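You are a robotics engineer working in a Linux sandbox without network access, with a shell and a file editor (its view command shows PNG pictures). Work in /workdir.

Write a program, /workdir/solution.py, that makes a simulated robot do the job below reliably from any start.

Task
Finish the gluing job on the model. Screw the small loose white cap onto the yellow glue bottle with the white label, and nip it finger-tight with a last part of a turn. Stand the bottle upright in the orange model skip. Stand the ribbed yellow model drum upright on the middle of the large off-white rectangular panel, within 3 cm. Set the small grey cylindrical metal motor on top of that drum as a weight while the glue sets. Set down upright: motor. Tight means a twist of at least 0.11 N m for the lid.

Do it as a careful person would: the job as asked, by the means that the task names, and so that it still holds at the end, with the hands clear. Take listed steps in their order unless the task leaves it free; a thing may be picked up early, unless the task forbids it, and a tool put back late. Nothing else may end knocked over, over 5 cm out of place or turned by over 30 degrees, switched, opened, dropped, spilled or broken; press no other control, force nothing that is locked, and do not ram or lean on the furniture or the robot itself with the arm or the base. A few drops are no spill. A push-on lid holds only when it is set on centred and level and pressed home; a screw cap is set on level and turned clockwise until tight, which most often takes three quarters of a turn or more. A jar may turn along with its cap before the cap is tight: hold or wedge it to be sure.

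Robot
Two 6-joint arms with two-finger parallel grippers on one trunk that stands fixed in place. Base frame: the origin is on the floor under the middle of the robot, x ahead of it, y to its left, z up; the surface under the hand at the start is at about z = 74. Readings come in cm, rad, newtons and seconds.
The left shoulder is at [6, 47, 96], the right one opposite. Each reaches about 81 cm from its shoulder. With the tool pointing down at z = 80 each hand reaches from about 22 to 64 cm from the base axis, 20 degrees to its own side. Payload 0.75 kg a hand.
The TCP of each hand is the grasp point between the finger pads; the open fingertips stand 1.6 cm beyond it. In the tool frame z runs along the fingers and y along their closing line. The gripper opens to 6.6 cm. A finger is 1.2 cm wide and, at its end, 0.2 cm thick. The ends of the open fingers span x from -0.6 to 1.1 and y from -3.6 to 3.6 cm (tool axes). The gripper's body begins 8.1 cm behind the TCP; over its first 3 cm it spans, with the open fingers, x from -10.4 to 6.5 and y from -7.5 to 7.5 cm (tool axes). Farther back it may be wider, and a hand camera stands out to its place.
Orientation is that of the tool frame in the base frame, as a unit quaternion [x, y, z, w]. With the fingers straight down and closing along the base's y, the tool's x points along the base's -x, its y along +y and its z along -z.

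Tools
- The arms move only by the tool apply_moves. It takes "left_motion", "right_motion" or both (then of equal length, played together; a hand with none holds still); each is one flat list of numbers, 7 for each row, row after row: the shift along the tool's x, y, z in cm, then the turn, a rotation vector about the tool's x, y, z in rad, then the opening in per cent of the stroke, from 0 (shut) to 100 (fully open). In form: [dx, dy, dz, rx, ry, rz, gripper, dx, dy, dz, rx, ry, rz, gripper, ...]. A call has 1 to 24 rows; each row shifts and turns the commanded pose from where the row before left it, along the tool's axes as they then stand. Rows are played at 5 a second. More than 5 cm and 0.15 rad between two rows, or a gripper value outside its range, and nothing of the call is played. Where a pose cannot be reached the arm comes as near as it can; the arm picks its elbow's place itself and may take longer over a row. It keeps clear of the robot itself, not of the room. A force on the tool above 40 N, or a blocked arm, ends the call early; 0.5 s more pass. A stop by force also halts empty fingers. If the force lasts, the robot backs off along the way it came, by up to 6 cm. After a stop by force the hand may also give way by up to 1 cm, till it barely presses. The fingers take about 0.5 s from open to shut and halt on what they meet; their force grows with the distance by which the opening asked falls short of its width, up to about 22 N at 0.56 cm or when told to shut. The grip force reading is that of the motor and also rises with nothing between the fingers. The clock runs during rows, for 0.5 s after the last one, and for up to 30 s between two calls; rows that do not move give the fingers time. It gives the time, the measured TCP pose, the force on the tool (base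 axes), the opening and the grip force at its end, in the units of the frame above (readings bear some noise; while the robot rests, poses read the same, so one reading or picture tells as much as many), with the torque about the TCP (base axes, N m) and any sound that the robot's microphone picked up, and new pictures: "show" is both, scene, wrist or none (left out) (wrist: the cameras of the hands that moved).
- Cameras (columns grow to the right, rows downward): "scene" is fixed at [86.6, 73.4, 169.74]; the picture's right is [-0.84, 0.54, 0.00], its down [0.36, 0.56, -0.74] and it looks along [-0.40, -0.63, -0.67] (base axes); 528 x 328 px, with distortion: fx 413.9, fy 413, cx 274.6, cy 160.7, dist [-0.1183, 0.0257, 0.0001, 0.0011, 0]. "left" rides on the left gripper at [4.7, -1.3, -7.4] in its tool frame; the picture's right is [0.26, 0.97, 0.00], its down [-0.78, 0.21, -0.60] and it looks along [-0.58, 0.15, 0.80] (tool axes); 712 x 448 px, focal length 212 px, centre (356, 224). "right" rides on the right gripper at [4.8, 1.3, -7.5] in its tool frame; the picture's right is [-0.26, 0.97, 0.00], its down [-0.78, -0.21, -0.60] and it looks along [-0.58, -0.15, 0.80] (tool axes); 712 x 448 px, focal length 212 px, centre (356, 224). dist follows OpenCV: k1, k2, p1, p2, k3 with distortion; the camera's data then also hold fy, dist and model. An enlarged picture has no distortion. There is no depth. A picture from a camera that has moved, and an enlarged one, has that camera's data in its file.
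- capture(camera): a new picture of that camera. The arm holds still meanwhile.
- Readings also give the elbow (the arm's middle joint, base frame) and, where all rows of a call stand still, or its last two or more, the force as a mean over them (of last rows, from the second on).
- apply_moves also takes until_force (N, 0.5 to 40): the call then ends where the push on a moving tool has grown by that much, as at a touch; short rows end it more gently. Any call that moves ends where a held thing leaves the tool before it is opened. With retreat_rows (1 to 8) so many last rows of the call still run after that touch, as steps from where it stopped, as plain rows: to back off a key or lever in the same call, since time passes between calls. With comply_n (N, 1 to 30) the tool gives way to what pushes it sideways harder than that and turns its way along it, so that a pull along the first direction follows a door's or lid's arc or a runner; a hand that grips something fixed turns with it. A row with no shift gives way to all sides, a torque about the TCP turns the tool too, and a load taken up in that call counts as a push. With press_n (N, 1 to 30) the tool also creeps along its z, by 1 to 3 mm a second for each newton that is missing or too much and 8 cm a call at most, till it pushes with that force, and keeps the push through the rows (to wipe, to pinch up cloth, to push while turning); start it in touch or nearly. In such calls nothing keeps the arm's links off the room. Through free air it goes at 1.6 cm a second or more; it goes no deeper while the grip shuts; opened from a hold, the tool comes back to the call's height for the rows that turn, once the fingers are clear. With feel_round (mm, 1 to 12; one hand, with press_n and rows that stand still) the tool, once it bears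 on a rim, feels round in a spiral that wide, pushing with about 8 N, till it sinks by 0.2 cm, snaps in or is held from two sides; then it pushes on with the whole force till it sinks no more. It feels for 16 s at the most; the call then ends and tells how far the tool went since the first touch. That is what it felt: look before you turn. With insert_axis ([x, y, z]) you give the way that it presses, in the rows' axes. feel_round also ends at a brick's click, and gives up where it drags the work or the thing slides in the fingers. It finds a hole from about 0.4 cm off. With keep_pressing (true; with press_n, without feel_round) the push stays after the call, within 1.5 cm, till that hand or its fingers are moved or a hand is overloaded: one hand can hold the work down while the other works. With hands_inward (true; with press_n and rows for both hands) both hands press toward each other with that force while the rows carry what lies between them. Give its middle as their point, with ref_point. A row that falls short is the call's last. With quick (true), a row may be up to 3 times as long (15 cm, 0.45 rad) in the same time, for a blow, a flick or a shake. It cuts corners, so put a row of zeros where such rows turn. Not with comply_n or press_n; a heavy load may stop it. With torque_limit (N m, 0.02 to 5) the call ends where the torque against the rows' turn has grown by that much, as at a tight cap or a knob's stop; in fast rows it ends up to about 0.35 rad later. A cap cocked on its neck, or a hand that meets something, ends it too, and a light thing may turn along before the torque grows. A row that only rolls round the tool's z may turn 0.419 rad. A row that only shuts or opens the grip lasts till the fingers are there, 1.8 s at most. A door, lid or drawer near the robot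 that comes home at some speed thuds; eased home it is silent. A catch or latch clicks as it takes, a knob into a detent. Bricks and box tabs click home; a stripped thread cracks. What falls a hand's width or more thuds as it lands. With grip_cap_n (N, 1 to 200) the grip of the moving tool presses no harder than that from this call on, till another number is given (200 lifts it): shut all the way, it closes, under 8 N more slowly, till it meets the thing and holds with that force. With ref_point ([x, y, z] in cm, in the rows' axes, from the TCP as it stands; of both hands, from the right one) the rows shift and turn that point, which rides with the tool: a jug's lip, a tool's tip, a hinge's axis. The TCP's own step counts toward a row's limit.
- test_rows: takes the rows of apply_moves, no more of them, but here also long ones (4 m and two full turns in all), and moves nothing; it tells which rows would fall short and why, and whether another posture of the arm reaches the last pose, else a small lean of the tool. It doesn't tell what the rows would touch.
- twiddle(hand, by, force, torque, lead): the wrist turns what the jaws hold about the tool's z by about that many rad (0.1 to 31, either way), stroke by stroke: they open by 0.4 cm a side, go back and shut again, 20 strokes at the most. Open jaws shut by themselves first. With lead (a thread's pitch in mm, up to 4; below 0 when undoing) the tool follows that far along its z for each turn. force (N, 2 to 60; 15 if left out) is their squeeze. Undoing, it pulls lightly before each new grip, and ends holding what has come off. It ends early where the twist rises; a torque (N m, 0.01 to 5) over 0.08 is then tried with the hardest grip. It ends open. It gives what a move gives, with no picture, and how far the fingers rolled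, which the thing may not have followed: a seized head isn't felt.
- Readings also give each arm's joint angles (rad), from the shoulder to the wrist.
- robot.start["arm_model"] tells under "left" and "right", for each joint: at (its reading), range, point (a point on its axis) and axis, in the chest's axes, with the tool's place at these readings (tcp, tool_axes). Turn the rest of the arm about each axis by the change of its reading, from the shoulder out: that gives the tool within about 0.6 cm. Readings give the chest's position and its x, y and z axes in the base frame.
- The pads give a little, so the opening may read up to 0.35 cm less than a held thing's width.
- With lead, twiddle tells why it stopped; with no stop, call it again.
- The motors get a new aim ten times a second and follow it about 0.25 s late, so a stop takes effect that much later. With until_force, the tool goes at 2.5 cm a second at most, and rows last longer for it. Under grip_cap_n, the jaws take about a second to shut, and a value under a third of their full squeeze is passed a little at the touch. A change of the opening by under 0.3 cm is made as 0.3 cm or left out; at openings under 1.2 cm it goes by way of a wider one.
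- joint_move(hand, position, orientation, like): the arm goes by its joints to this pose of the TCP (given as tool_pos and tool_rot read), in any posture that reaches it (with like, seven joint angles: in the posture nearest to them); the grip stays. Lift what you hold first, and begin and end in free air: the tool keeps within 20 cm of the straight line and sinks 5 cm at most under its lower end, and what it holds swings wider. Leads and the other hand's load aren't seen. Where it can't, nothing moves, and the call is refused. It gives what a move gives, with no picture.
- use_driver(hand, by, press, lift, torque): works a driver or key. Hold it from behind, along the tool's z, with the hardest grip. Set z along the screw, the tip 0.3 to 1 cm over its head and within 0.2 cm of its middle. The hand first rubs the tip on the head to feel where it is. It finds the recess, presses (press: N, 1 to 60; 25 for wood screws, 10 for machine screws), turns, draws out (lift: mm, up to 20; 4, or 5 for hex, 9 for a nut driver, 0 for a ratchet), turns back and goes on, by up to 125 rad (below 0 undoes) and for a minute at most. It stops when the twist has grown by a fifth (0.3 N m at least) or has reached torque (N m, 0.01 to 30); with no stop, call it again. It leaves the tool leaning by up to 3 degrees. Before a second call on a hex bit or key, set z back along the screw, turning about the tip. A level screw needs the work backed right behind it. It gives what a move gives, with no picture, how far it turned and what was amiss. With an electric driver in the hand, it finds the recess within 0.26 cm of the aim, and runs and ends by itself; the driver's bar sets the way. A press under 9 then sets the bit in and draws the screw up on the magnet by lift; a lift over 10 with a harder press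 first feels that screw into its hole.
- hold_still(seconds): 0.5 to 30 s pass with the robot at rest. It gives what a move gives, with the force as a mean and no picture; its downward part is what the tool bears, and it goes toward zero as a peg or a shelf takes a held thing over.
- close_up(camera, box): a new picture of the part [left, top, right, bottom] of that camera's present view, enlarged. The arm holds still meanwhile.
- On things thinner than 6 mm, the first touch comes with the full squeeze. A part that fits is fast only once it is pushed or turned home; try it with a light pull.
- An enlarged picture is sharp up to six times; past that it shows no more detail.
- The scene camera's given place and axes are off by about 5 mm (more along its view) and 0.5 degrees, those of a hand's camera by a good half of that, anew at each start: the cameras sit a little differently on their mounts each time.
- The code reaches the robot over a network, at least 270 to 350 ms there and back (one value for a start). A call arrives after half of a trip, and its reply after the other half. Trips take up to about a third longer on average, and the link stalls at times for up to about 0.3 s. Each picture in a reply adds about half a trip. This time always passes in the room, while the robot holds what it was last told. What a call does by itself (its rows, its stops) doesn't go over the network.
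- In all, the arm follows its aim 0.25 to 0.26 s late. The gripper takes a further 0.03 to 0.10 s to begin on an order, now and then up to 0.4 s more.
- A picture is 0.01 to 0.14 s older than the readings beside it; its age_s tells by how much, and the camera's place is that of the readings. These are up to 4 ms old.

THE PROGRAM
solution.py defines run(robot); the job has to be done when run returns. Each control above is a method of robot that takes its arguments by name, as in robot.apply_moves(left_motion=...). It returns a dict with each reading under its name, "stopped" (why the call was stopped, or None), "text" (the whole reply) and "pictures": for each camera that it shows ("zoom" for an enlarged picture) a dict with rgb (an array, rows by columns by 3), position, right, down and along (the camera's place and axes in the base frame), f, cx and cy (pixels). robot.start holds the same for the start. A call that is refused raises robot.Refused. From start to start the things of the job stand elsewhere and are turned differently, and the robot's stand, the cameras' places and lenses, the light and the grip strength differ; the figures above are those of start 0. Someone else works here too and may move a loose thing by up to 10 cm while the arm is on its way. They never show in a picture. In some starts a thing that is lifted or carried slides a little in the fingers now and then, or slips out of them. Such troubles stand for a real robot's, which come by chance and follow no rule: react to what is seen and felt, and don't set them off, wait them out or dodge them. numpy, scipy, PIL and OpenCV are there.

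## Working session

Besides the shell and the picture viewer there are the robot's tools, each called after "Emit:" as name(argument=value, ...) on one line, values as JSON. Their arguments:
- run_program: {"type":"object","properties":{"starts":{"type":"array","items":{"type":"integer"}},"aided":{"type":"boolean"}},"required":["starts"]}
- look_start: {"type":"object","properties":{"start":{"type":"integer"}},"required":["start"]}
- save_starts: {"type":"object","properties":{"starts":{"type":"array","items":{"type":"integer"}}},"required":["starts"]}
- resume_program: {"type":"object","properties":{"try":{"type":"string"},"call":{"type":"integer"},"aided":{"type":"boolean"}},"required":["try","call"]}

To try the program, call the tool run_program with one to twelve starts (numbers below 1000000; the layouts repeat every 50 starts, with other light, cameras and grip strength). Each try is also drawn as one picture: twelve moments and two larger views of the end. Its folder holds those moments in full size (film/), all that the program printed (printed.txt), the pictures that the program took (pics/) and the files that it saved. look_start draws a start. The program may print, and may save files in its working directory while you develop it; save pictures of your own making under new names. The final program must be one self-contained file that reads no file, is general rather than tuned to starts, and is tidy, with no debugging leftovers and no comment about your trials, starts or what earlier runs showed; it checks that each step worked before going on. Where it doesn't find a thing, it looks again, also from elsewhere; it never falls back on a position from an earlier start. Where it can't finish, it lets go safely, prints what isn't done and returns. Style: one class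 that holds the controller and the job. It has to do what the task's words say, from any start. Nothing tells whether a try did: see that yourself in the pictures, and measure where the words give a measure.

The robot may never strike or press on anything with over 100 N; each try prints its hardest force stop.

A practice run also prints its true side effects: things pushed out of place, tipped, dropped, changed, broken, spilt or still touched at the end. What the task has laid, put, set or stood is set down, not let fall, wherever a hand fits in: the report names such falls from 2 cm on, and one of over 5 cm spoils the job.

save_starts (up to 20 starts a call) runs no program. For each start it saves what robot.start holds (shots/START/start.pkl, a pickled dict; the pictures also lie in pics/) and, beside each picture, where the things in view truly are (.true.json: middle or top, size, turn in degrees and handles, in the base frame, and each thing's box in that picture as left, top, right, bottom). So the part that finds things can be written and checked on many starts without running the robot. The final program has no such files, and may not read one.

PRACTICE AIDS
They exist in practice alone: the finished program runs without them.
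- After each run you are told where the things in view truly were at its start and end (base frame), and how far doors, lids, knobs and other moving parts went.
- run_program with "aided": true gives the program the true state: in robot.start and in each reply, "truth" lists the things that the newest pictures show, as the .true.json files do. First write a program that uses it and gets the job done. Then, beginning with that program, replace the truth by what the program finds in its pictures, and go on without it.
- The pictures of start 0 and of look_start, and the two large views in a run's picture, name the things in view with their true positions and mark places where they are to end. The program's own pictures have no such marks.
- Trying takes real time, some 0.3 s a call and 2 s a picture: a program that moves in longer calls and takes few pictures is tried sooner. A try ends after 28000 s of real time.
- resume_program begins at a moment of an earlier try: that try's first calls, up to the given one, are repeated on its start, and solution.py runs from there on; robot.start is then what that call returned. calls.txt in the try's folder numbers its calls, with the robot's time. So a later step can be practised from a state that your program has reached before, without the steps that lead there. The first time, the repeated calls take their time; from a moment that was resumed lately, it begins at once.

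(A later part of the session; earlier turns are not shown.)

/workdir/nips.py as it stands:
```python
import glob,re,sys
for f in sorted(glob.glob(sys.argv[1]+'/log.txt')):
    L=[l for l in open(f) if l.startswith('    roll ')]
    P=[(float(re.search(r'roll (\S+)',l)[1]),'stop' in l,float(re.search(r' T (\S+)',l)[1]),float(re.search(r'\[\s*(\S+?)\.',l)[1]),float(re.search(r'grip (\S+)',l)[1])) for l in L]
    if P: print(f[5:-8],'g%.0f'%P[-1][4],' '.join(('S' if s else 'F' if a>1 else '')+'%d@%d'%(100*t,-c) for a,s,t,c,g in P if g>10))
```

Emit:
run_program(starts=[60,61,62,63,64,65,66,67,68,69], aided=true)

```text
start 60: the program ran to its end; ended at 474 s after 258 calls; force stops 0; side effects: none; picture: runs/047_start60/film.png
truly, at the start (base frame, cm): glue bottle middle [43.3, -2.4, 78.9], turned -82.0 degrees; model skip middle [58.0, -24.5, 76.3], turned 0.0 degrees; yellow model drum middle [27.0, -25.4, 77.1], turned -7.0 degrees; spare floor panel middle [41.7, 10.8, 74.4], turned 10.0 degrees; drive motor middle [42.2, -13.3, 76.8], turned 131.0 degrees; lid middle [49.0, -3.0, 74.8], turned -90.0 degrees; paint brush middle [66.4, 4.1, 74.5], turned 5.0 degrees; yellow duster middle [67.3, -9.4, 74.0], its own corners [[57.3, 1.0, 74.1], [56.7, -18.8, 74.1], [76.6, -19.4, 74.2], [77.2, 0.3, 74.1]], 100% lying open; paint stirrer middle [69.1, 8.4, 74.4], turned -10.0 degrees
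truly, at the end (base frame, cm): glue bottle middle [58.0, -24.1, 79.3], turned -110.0 degrees; model skip middle [58.0, -24.5, 76.3], turned 0.0 degrees; yellow model drum middle [41.8, 10.9, 77.9], turned 27.0 degrees; spare floor panel middle [41.7, 10.8, 74.4], turned 10.0 degrees; drive motor middle [41.8, 11.0, 83.9], turned 146.0 degrees; stray screw middle [53.2, -30.7, 74.2], turned -106.0 degrees; lid middle [58.0, -24.1, 83.7], turned -125.0 degrees; near cab door middle [27.5, -79.5, 89.9], turned to 0.0 degrees (shut 0.0, open 80.0); loading ramp middle [57.0, 42.7, 74.6], turned -90.0 degrees; spare wheel middle [57.0, -49.5, 75.1], turned -90.0 degrees
truly, parts that move: near cab door turns from 0 (shut) to 80 (open) degrees: 0 at the start, 0 to 0 on the way, 0 at the end
bottle r l10 c0.5 [43. -3.]>[36. -4.] | cap r l10 c1.0 [49. -3.]>[ 30. -12.] | set_cap_on@97 | tighten@132 cap-295 bottle0 T0.36 | bottle r l0 c0.2 [36. -4.]>[ 58. -25.] | drum r l0 c0.0 [ 27. -25.]>[30. -2.] | drum l l0 c0.0 [30. -2.]>[42. 11.] | motor r l28 c2.3 [ 42. -13.]>[41. 11.] | take_stock@258
open: []

start 61: the program ran to its end; ended at 502 s after 273 calls; force stops 0; side effects: none; picture: runs/047_start61/film.png
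truly, at the start (base frame, cm): glue bottle middle [46.8, -15.1, 78.9], turned -157.0 degrees; model skip middle [58.0, -19.5, 76.3], turned 0.0 degrees; yellow model drum middle [39.8, -7.6, 77.1], turned 97.0 degrees; spare floor panel middle [35.7, 14.5, 74.4], turned -144.0 degrees; drive motor middle [44.4, -1.4, 76.8], turned 77.0 degrees; lid middle [49.0, 2.0, 74.8], turned -90.0 degrees; stray screw middle [54.1, -38.1, 74.2], turned 20.0 degrees; model timber middle [66.0, -27.5, 74.7], turned -104.0 degrees; model timber middle [63.5, -33.8, 74.7], turned -85.0 degrees; cup of nuts middle [70.5, -18.5, 77.0], turned -90.0 degrees; spare wheel middle [57.0, -44.5, 75.1], turned -90.0 degrees; model timber middle [65.0, -36.0, 74.7], turned -86.0 degrees; yellow duster middle [67.3, -4.4, 74.0], its own corners [[57.3, 6.0, 74.1], [56.7, -13.8, 74.1], [76.6, -14.4, 74.2], [77.2, 5.3, 74.1]], 100% lying open; paint brush middle [66.4, 9.1, 74.5], turned 5.0 degrees
truly, at the end (base frame, cm): glue bottle middle [58.0, -19.4, 79.3], turned 173.0 degrees; model skip middle [58.0, -19.5, 76.3], turned 0.0 degrees; yellow model drum middle [35.8, 14.4, 77.9], turned 107.0 degrees; spare floor panel middle [35.7, 14.5, 74.4], turned -144.0 degrees; drive motor middle [35.8, 14.5, 83.9], turned 98.0 degrees; near cab door middle [27.5, -74.5, 89.9], turned to 0.0 degrees (shut 0.0, open 80.0); stray screw middle [51.4, 34.3, 74.2], turned -111.0 degrees; far cab door middle [44.9, -74.5, 89.9], turned to 0.0 degrees (shut 0.0, open 80.0); stray screw middle [53.2, -25.7, 74.2], turned -106.0 degrees; spare wheel middle [57.0, -44.5, 75.1], turned -90.0 degrees; loading ramp middle [57.0, 47.7, 74.6], turned -90.0 degrees; lid middle [58.0, -19.4, 83.7], turned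 -175.0 degrees; truck front wheels middle [36.2, -76.5, 78.3], turned to -0.0 degrees (shut 0.0, open 360.0)
truly, parts that move: near cab door turns from 0 (shut) to 80 (open) degrees: 0 at the start, 0 to 0 on the way, 0 at the end; far cab door turns from 0 (shut) to 80 (open) degrees: 0 at the start, 0 to 0 on the way, 0 at the end; truck front wheels turns from 0 (shut) to 360 (open) degrees: -0 at the start, -0 to -0 on the way, -0 at the end
bottle r l0 c0.5 [ 47. -15.]>[38. -2.] | cap l l28 c2.8 [49.  2.]>[ 32. -12.] | set_cap_on@104 | tighten@144 cap-367 bottle-1 T0.43 | bottle r l10 c1.2 [38. -2.]>[ 58. -19.] | !! pick_up @159: the motor has been moved | take_stock@181 | bottle r l10 c0.8 [38. -2.]>[ 58. -19.] | drum l l20 c1.3 [40. -8.]>[36. 14.] | motor r l35 c2.1 [49. -9.]>[36. 14.] | take_stock@273
open: []

start 62: the program ran to its end; ended at 659 s after 350 calls; force stops 0; side effects: none; picture: runs/047_start62/film.png
truly, at the start (base frame, cm): glue bottle middle [47.6, -3.4, 78.9], turned -141.0 degrees; model skip middle [58.0, -19.5, 76.3], turned 0.0 degrees; yellow model drum middle [30.1, -8.6, 77.1], turned 131.0 degrees; spare floor panel middle [35.9, 11.8, 74.4], turned -168.0 degrees; drive motor middle [36.8, -7.2, 76.8], turned 2.0 degrees; lid middle [49.0, 2.0, 74.8], turned -90.0 degrees; paint brush middle [66.4, 9.1, 74.5], turned 5.0 degrees; paint stirrer middle [69.1, 13.4, 74.4], turned -10.0 degrees; spare wheel middle [57.0, -44.5, 75.1], turned -90.0 degrees; model timber middle [63.5, -33.8, 74.7], turned -85.0 degrees
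truly, at the end (base frame, cm): glue bottle middle [58.1, -19.2, 79.3], turned -174.0 degrees; model skip middle [58.0, -19.5, 76.3], turned 0.0 degrees; yellow model drum middle [35.9, 11.8, 77.9], turned 119.0 degrees; spare floor panel middle [35.9, 11.8, 74.4], turned -168.0 degrees; drive motor middle [36.1, 11.8, 83.9], turned 22.0 degrees; near cab door middle [27.5, -74.5, 89.9], turned to 0.0 degrees (shut 0.0, open 80.0); stray screw middle [51.4, 34.3, 74.2], turned -111.0 degrees; stray screw middle [53.2, -25.7, 74.2], turned -106.0 degrees; spare wheel middle [57.0, -44.5, 75.1], turned -90.0 degrees; loading ramp middle [57.0, 47.7, 74.6], turned -90.0 degrees; far cab door middle [44.9, -74.5, 89.9], turned to 0.0 degrees (shut 0.0, open 80.0); lid middle [58.1, -19.2, 83.7], turned 169.0 degrees; truck front wheels middle [36.2, -76.5, 78.3], turned to -0.0 degrees (shut 0.0, open 360.0); green battery middle [58.0, -55.0, 75.0], turned -86.0 degrees
truly, parts that move: far cab door turns from 0 (shut) to 80 (open) degrees: 0 at the start, 0 to 0 on the way, 0 at the end; truck front wheels turns from 0 (shut) to 360 (open) degrees: -0 at the start, -0 to -0 on the way, -0 at the end; near cab door turns from 0 (shut) to 80 (open) degrees: 0 at the start, 0 to 0 on the way, 0 at the end
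bottle r l10 c0.8 [47. -3.]>[34.  0.] | !! carry @34: the bottle has slid in the fingers | take_stock@68 | cap r l20 c2.4 [49.  2.]>[ 46. -10.] | set_cap_on@163 | tighten@202 cap-355 bottle-1 T0.65 | bottle r l10 c0.5 [36.  0.]>[ 58. -20.] | drum l l10 c1.3 [30. -9.]>[35. 12.] | motor l l20 c1.1 [36. -7.]>[35. 12.] | !! carry @277: the left arm stopped: stopped in row 8 (left hand): the held thing left the tool; the commanded pose is now the measured one | take_stock@302 | motor l l0 c0.0 [36.  3.]>[36. 12.] | take_stock@350
open: []

start 63: the program ran to its end; ended at 610 s after 350 calls; force stops 0; side effects: none; picture: runs/047_start63/film.png
truly, at the start (base frame, cm): glue bottle middle [48.7, -8.6, 78.9], turned -111.0 degrees; model skip middle [63.0, -19.5, 76.3], turned 0.0 degrees; yellow model drum middle [43.4, -26.4, 77.1], turned -49.0 degrees; spare floor panel middle [40.6, 20.8, 74.4], turned 10.0 degrees; drive motor middle [47.5, 4.4, 76.8], turned 20.0 degrees; lid middle [54.0, 2.0, 74.8], turned -90.0 degrees
truly, at the end (base frame, cm): glue bottle middle [63.5, -19.2, 79.3], turned -135.0 degrees; model skip middle [63.0, -19.5, 76.3], turned 0.0 degrees; yellow model drum middle [40.5, 20.7, 77.9], turned -1.0 degrees; spare floor panel middle [40.6, 20.8, 74.4], turned 10.0 degrees; drive motor middle [40.3, 20.6, 83.9], turned 7.0 degrees; near cab door middle [32.5, -74.5, 89.9], turned to 0.0 degrees (shut 0.0, open 80.0); stray screw middle [56.4, 34.3, 74.2], turned -111.0 degrees; stray screw middle [59.1, -38.1, 74.2], turned 20.0 degrees
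truly, parts that move: near cab door turns from 0 (shut) to 80 (open) degrees: 0 at the start, 0 to 0 on the way, 0 at the end; far cab door turns from 0 (shut) to 80 (open) degrees: 0 at the start, 0 to 0 on the way, 0 at the end
bottle r l10 c0.5 [49. -9.]>[ 42. -10.] | cap r l42 c4.6 [54.  2.]>[ 36. -18.] | set_cap_on@102 | tighten@140 cap-270 bottle0 T0.35 | bottle r l20 c1.2 [ 42. -10.]>[ 63. -20.] | !! carry @165: the bottle has slid in the fingers | take_stock@196 | bottle r l20 c1.2 [ 52. -16.]>[ 63. -20.] | drum r l0 c0.0 [ 43. -26.]>[36. -2.] | drum l l10 c0.5 [36. -2.]>[41. 21.] | motor l l10 c0.8 [48.  5.]>[41. 21.] | !! carry @280: the motor has slid in the fingers | !! carry @283: the motor has slipped out of the fingers | take_stock@308 | motor l l0 c0.0 [43. 12.]>[41. 21.] | take_stock@350
open: []

start 64: the program ran to its end; ended at 456 s after 253 calls; force stops 0; side effects: none; picture: runs/047_start64/film.png
truly, at the start (base frame, cm): glue bottle middle [52.9, -19.4, 78.9], turned 22.0 degrees; model skip middle [63.0, -24.5, 76.3], turned 0.0 degrees; yellow model drum middle [41.1, -31.5, 77.1], turned 58.0 degrees; spare floor panel middle [47.5, 11.1, 74.4], turned -4.0 degrees; drive motor middle [44.3, -4.2, 76.8], turned 130.0 degrees; lid middle [54.0, -3.0, 74.8], turned -90.0 degrees; paint brush middle [71.4, 4.1, 74.5], turned 5.0 degrees; spare wheel middle [62.0, -49.5, 75.1], turned -90.0 degrees
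truly, at the end (base frame, cm): glue bottle middle [63.1, -24.5, 79.3], turned 13.0 degrees; model skip middle [63.0, -24.5, 76.3], turned 0.0 degrees; yellow model drum middle [47.5, 11.2, 77.9], turned 88.0 degrees; spare floor panel middle [47.5, 11.1, 74.4], turned -4.0 degrees; drive motor middle [47.4, 11.3, 83.9], turned 142.0 degrees; near cab door middle [32.5, -79.5, 89.9], turned to 0.0 degrees (shut 0.0, open 80.0); stray screw middle [56.4, 29.3, 74.2], turned -111.0 degrees; stray screw middle [58.2, -30.7, 74.2], turned -106.0 degrees
truly, parts that move: near cab door turns from 0 (shut) to 80 (open) degrees: 0 at the start, 0 to 0 on the way, 0 at the end
bottle r l0 c0.0 [ 53. -20.]>[ 38. -10.] | cap r l20 c2.0 [54. -3.]>[ 46. -18.] | set_cap_on@99 | tighten@136 cap-337 bottle0 T0.31 | bottle r l20 c1.1 [ 38. -10.]>[ 64. -25.] | drum r l42 c2.9 [ 42. -32.]>[48. 11.] | motor l l20 c1.3 [45. -5.]>[48. 11.] | take_stock@253
open: []

start 65: the program ran to its end; ended at 457 s after 260 calls; force stops 0; side effects: none; picture: runs/047_start65/film.png
truly, at the start (base frame, cm): glue bottle middle [51.0, -7.8, 78.9], turned -103.0 degrees; model skip middle [63.0, -14.5, 76.3], turned 0.0 degrees; yellow model drum middle [54.8, 1.3, 77.1], turned -25.0 degrees; spare floor panel middle [48.6, 30.9, 74.4], turned 18.0 degrees; drive motor middle [44.3, -6.7, 76.8], turned -115.0 degrees; lid middle [54.0, 7.0, 74.8], turned -90.0 degrees
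truly, at the end (base frame, cm): glue bottle middle [63.7, -14.3, 79.3], turned -102.0 degrees; model skip middle [63.0, -14.5, 76.3], turned 0.0 degrees; yellow model drum middle [48.6, 31.0, 77.9], turned -3.0 degrees; spare floor panel middle [48.6, 30.9, 74.4], turned 18.0 degrees; drive motor middle [48.4, 31.1, 83.9], turned -82.0 degrees; near cab door middle [32.5, -69.5, 89.9], turned to 0.0 degrees (shut 0.0, open 80.0); far cab door middle [49.9, -69.5, 89.9], turned to 0.0 degrees (shut 0.0, open 80.0); stray screw middle [56.4, 39.3, 74.2], turned -111.0 degrees; truck front wheels middle [41.2, -71.5, 78.3], turned to -0.0 degrees (shut 0.0, open 360.0); model truck middle [41.2, -90.7, 88.5], turned -90.0 degrees; stray screw middle [59.1, -33.1, 74.2], turned 20.0 degrees
truly, parts that move: near cab door turns from 0 (shut) to 80 (open) degrees: 0 at the start, 0 to 0 on the way, 0 at the end; far cab door turns from 0 (shut) to 80 (open) degrees: 0 at the start, 0 to 0 on the way, 0 at the end; truck front wheels turns from 0 (shut) to 360 (open) degrees: -0 at the start, -0 to -0 on the way, -0 at the end; drill switch turns from 0 (shut) to 24 (open) degrees: -0 at the start, -0 to -0 on the way, -0 at the end
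bottle r l10 c0.8 [51. -8.]>[38.  2.] | cap l l20 c1.5 [54.  6.]>[46. 10.] | set_cap_on@104 | tighten@144 cap-336 bottle-1 T0.47 | bottle r l28 c1.5 [38.  2.]>[ 63. -15.] | drum l l28 c2.1 [55.  1.]>[48. 30.] | motor l l28 c1.6 [44. -7.]>[48. 30.] | take_stock@260
open: []

start 66: the program ran to its end; ended at 434 s after 242 calls; force stops 0; side effects: none; picture: runs/047_start66/film.png
truly, at the start (base frame, cm): glue bottle middle [48.1, 1.8, 78.9], turned 157.0 degrees; model skip middle [50.5, -10.0, 76.3], turned -77.0 degrees; yellow model drum middle [33.9, -14.2, 77.1], turned -34.0 degrees; spare floor panel middle [37.9, 27.0, 74.4], turned 5.0 degrees; drive motor middle [40.9, -1.3, 76.8], turned 149.0 degrees; lid middle [49.0, 7.0, 74.8], turned -90.0 degrees; paint brush middle [66.4, 14.1, 74.5], turned 5.0 degrees
truly, at the end (base frame, cm): glue bottle middle [50.5, -9.9, 79.3], turned 115.0 degrees; model skip middle [50.5, -10.0, 76.3], turned -77.0 degrees; yellow model drum middle [38.2, 26.8, 77.9], turned 0.0 degrees; spare floor panel middle [37.9, 27.0, 74.4], turned 5.0 degrees; drive motor middle [38.1, 26.8, 83.9], turned 172.0 degrees; near cab door middle [27.5, -69.5, 89.9], turned to 0.0 degrees (shut 0.0, open 80.0); far cab door middle [44.9, -69.5, 89.9], turned to 0.0 degrees (shut 0.0, open 80.0); truck front wheels middle [36.2, -71.5, 78.3], turned to -0.0 degrees (shut 0.0, open 360.0); model truck middle [36.2, -90.7, 88.5], turned -90.0 degrees; stray screw middle [54.1, -33.1, 74.2], turned 20.0 degrees; spare wheel middle [57.0, -39.5, 75.1], turned -90.0 degrees; lid middle [50.5, -9.9, 83.7], turned -43.0 degrees; stray screw middle [53.0, 20.5, 74.2], turned -35.0 degrees; green battery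 middle [58.0, -50.0, 75.0], turned -86.0 degrees; loading ramp middle [57.0, 52.7, 74.6], turned -90.0 degrees; stray screw middle [53.2, -20.7, 74.2], turned -106.0 degrees
truly, parts that move: near cab door turns from 0 (shut) to 80 (open) degrees: 0 at the start, 0 to 0 on the way, 0 at the end; far cab door turns from 0 (shut) to 80 (open) degrees: 0 at the start, 0 to 0 on the way, 0 at the end; truck front wheels turns from 0 (shut) to 360 (open) degrees: -0 at the start, -0 to -0 on the way, -0 at the end
bottle l l20 c1.0 [48.  2.]>[34. 12.] | set_cap_on@84 | tighten@124 cap-342 bottle-3 T0.33 | bottle r l28 c1.5 [34. 12.]>[ 51. -10.] | drum l l35 c2.2 [ 34. -14.]>[38. 27.] | motor l l10 c0.6 [41. -1.]>[38. 27.] | take_stock@242
open: []

start 67: the program ran to its end; ended at 594 s after 335 calls; force stops 0; side effects: none; picture: runs/047_start67/film.png
truly, at the start (base frame, cm): glue bottle middle [45.9, -2.5, 78.9], turned 87.0 degrees; model skip middle [63.0, -24.5, 76.3], turned 0.0 degrees; yellow model drum middle [41.8, -19.2, 77.1], turned 127.0 degrees; spare floor panel middle [41.6, 14.3, 74.4], turned -25.0 degrees; drive motor middle [33.4, -13.3, 76.8], turned 163.0 degrees; lid middle [54.0, -3.0, 74.8], turned -90.0 degrees
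truly, at the end (base frame, cm): glue bottle middle [62.9, -24.4, 79.3], turned 52.0 degrees; model skip middle [63.0, -24.5, 76.3], turned 0.0 degrees; yellow model drum middle [41.6, 13.8, 77.9], turned 161.0 degrees; spare floor panel middle [41.6, 14.3, 74.4], turned -25.0 degrees; drive motor middle [41.6, 13.8, 83.9], turned -175.0 degrees; near cab door middle [32.5, -79.5, 89.9], turned to 0.0 degrees (shut 0.0, open 80.0); stray screw middle [56.4, 29.3, 74.2], turned -111.0 degrees; stray screw middle [58.2, -30.7, 74.2], turned -106.0 degrees
truly, parts that move: near cab door turns from 0 (shut) to 80 (open) degrees: 0 at the start, 0 to 0 on the way, 0 at the end
bottle r l10 c0.5 [46. -3.]>[40. -6.] | cap r l28 c2.3 [54. -3.]>[ 50. -12.] | set_cap_on@105 | tighten@144 cap-286 bottle-5 T0.43 | bottle r l10 c0.9 [40. -6.]>[ 63. -24.] | drum r l42 c2.3 [ 42. -19.]>[42. 14.] | !! pick_up @187: the right arm stopped: out of reach | take_stock@210 | drum r l42 c2.3 [ 42. -19.]>[42. 14.] | !! pick_up @215: the drum is not where it was | take_stock@239 | drum r l0 c0.0 [ 35. -23.]>[36.  0.] | drum l l0 c0.0 [36.  0.]>[42. 14.] | motor l l28 c1.6 [ 34. -13.]>[42. 14.] | take_stock@335
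open: []

start 68: the program ran to its end; ended at 514 s after 282 calls; force stops 0; side effects: none; picture: runs/047_start68/film.png
truly, at the start (base frame, cm): glue bottle middle [48.2, -18.9, 78.9], turned -65.0 degrees; model skip middle [58.0, -19.5, 76.3], turned 0.0 degrees; yellow model drum middle [33.5, -24.1, 77.1], turned 10.0 degrees; spare floor panel middle [32.0, 17.0, 74.4], turned -91.0 degrees; drive motor middle [49.5, -6.8, 76.8], turned -67.0 degrees; lid middle [49.0, 2.0, 74.8], turned -90.0 degrees; spare wheel middle [57.0, -44.5, 75.1], turned -90.0 degrees; model timber middle [63.5, -33.8, 74.7], turned -85.0 degrees; paint brush middle [66.4, 9.1, 74.5], turned 5.0 degrees; model timber middle [65.0, -36.0, 74.7], turned -86.0 degrees; model timber middle [66.0, -27.5, 74.7], turned -104.0 degrees; yellow duster middle [67.3, -4.4, 74.0], its own corners [[57.3, 6.0, 74.1], [56.7, -13.8, 74.1], [76.6, -14.4, 74.2], [77.2, 5.3, 74.1]], 100% lying open
truly, at the end (base frame, cm): glue bottle middle [58.0, -19.4, 79.3], turned -58.0 degrees; model skip middle [58.0, -19.5, 76.3], turned 0.0 degrees; yellow model drum middle [31.9, 17.2, 77.9], turned 43.0 degrees; spare floor panel middle [32.0, 17.0, 74.4], turned -91.0 degrees; drive motor middle [31.8, 17.1, 83.9], turned -42.0 degrees; near cab door middle [27.5, -74.5, 89.9], turned to 0.0 degrees (shut 0.0, open 80.0); far cab door middle [44.9, -74.5, 89.9], turned to 0.0 degrees (shut 0.0, open 80.0); spare wheel middle [57.0, -44.5, 75.1], turned -90.0 degrees; stray screw middle [53.2, -25.7, 74.2], turned -106.0 degrees; loading ramp middle [57.0, 47.7, 74.6], turned -90.0 degrees; truck front wheels middle [36.2, -76.5, 78.3], turned to -0.0 degrees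 (shut 0.0, open 360.0); lid middle [58.0, -19.4, 83.7], turned -175.0 degrees; model truck middle [36.2, -95.7, 88.5], turned -90.0 degrees; green battery middle [58.0, -55.0, 75.0], turned -86.0 degrees
truly, parts that move: near cab door turns from 0 (shut) to 80 (open) degrees: 0 at the start, 0 to 0 on the way, 0 at the end; far cab door turns from 0 (shut) to 80 (open) degrees: 0 at the start, 0 to 0 on the way, 0 at the end; truck front wheels turns from 0 (shut) to 360 (open) degrees: -0 at the start, -0 to -0 on the way, -0 at the end
bottle r l0 c0.1 [ 48. -18.]>[40. -4.] | cap l l28 c1.8 [49.  3.]>[ 32. -12.] | set_cap_on@106 | tighten@145 cap-341 bottle-1 T0.32 | bottle r l10 c0.5 [40. -4.]>[ 58. -19.] | drum r l0 c0.0 [ 33. -23.]>[32.  0.] | drum l l0 c0.0 [32.  0.]>[32. 18.] | motor r l35 c2.4 [49. -6.]>[32. 18.] | take_stock@282
open: []

start 69: the program ran to its end; ended at 471 s after 280 calls; force stops 0; side effects: none; picture: runs/047_start69/film.png
truly, at the start (base frame, cm): glue bottle middle [41.1, -1.5, 78.9], turned 161.0 degrees; model skip middle [51.7, -11.7, 76.3], turned 96.0 degrees; yellow model drum middle [31.1, -6.3, 77.1], turned -159.0 degrees; spare floor panel middle [39.1, 28.6, 74.4], turned -25.0 degrees; drive motor middle [28.3, 13.4, 76.8], turned 136.0 degrees; lid middle [49.0, 7.0, 74.8], turned -90.0 degrees; model timber middle [66.0, -22.5, 74.7], turned -104.0 degrees; model timber middle [63.5, -28.8, 74.7], turned -85.0 degrees; spare wheel middle [57.0, -39.5, 75.1], turned -90.0 degrees; cup of nuts middle [70.5, -13.5, 77.0], turned -90.0 degrees; model timber middle [65.0, -31.0, 74.7], turned -86.0 degrees; yellow duster middle [67.3, 0.6, 74.0], its own corners [[57.3, 11.0, 74.1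], [56.7, -8.8, 74.1], [76.6, -9.4, 74.2], [77.2, 10.3, 74.1]], 100% lying open
truly, at the end (base frame, cm): glue bottle middle [51.8, -11.6, 79.3], turned 132.0 degrees; model skip middle [51.7, -11.7, 76.3], turned 96.0 degrees; yellow model drum middle [39.5, 28.5, 77.9], turned -123.0 degrees; spare floor panel middle [39.1, 28.6, 74.4], turned -25.0 degrees; drive motor middle [39.5, 28.5, 83.9], turned 163.0 degrees; near cab door middle [27.5, -69.5, 89.9], turned to 0.0 degrees (shut 0.0, open 80.0); stray screw middle [51.4, 39.3, 74.2], turned -111.0 degrees; far cab door middle [44.9, -69.5, 89.9], turned to 0.0 degrees (shut 0.0, open 80.0); truck front wheels middle [36.2, -71.5, 78.3], turned to -0.0 degrees (shut 0.0, open 360.0); stray screw middle [54.1, -33.1, 74.2], turned 20.0 degrees; model truck middle [36.2, -90.7, 88.5], turned -90.0 degrees; spare wheel middle [57.0, -39.5, 75.1], turned -90.0 degrees; lid middle [51.8, -11.6, 83.7], turned 47.0 degrees; loading ramp middle [57.0, 52.7, 74.6], turned -90.0 degrees; stray screw middle [53.0, 20.5, 74.2], turned -35.0 degrees; green battery middle [58.0, -50.0, 75.0], turned -86.0 degrees
truly, parts that move: far cab door turns from 0 (shut) to 80 (open) degrees: 0 at the start, 0 to 0 on the way, 0 at the end; truck front wheels turns from 0 (shut) to 360 (open) degrees: -0 at the start, -0 to -0 on the way, -0 at the end; near cab door turns from 0 (shut) to 80 (open) degrees: 0 at the start, 0 to 0 on the way, 0 at the end
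bottle l l10 c0.7 [41. -2.]>[44. 14.] | cap l l0 c1.7 [48.  7.]>[50. 24.] | set_cap_on@104 | tighten@144 cap-289 bottle-8 T0.40 | bottle l l0 c0.0 [44. 14.]>[38.  2.] | bottle r l10 c0.5 [38.  2.]>[ 51. -11.] | drum l l10 c0.5 [31. -6.]>[38. 28.] | motor l l0 c0.0 [28. 13.]>[39. 28.] | take_stock@280
open: []
```

```bash
cd /workdir && ls && wc -l job.py src/*.py && python3 nips.py 'runs/047*' | head -80
```

```text
__pycache__
build.sh
calib1.py
calib2.py
colstat.py
data
dataset.py
dev.py
devlib.py
ed.py
fing.py
fing2.py
fing3.py
job.py
loads.py
mont.py
mont_s.py
nips.py
offl.py
ortho.py
pics
reg.py
runs
shots
sol_dev.py
sol_topple.py
solution.py
src
src_bak1
src_bak2
start0
t1.py
t10.py
t11.py
t12.py
t13.py
t14.py
t15.py
t16.py
t17.py
t18.py
t19.py
t2.py
t20.py
t21.py
t22.py
t23.py
t24.py
t25.py
t26.py
t3.py
t4.py
t5.py
t6.py
t7.py
t8.py
t9.py
tab.py
v
views.pkl
  1595 job.py
   128 src/a_head.py
   134 src/b_arm.py
   201 src/c_view.py
   202 src/d_thing.py
   103 src/e_plan.py
   305 src/g_ctrl.py
   228 src/h_job.py
   167 src/i_cap.py
   127 src/j_main.py
  3190 total
047_start60 g33 F5@67 F8@136 F13@205 F12@272 S-16@295 36@295
047_start61 g24 F2@68 F7@136 F5@204 F6@271 F8@340 S-10@366 23@366 46@367
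047_start62 g33 F3@67 F6@135 F4@204 F10@273 F17@340 S-7@354 27@355 66@355
047_start63 g33 F0@68 F6@137 F8@204 S-18@263 21@264 30@266 19@268 21@270 38@270
047_start64 g33 F5@69 F9@137 F0@205 F1@274 S-26@331 21@332 27@334 30@336 33@337
047_start65 g33 F2@68 F6@137 F4@205 F4@273 S-18@328 27@329 26@330 25@332 28@334 27@336 45@336
047_start66 g24 F7@68 F0@136 F1@205 F0@273 F19@341 S-26@340 24@341 36@342
047_start67 g32 F-1@70 F0@138 F9@206 F20@274 S-27@283 21@284 28@285 27@286 18@286 26@286 40@286
047_start68 g33 F7@68 F7@136 F1@204 F2@272 S3@339 21@340 33@341
047_start69 g31 F8@69 F5@137 F1@205 F19@273 S-24@283 28@284 26@286 28@287 28@289 31@289 14@288 10@289 38@289
```

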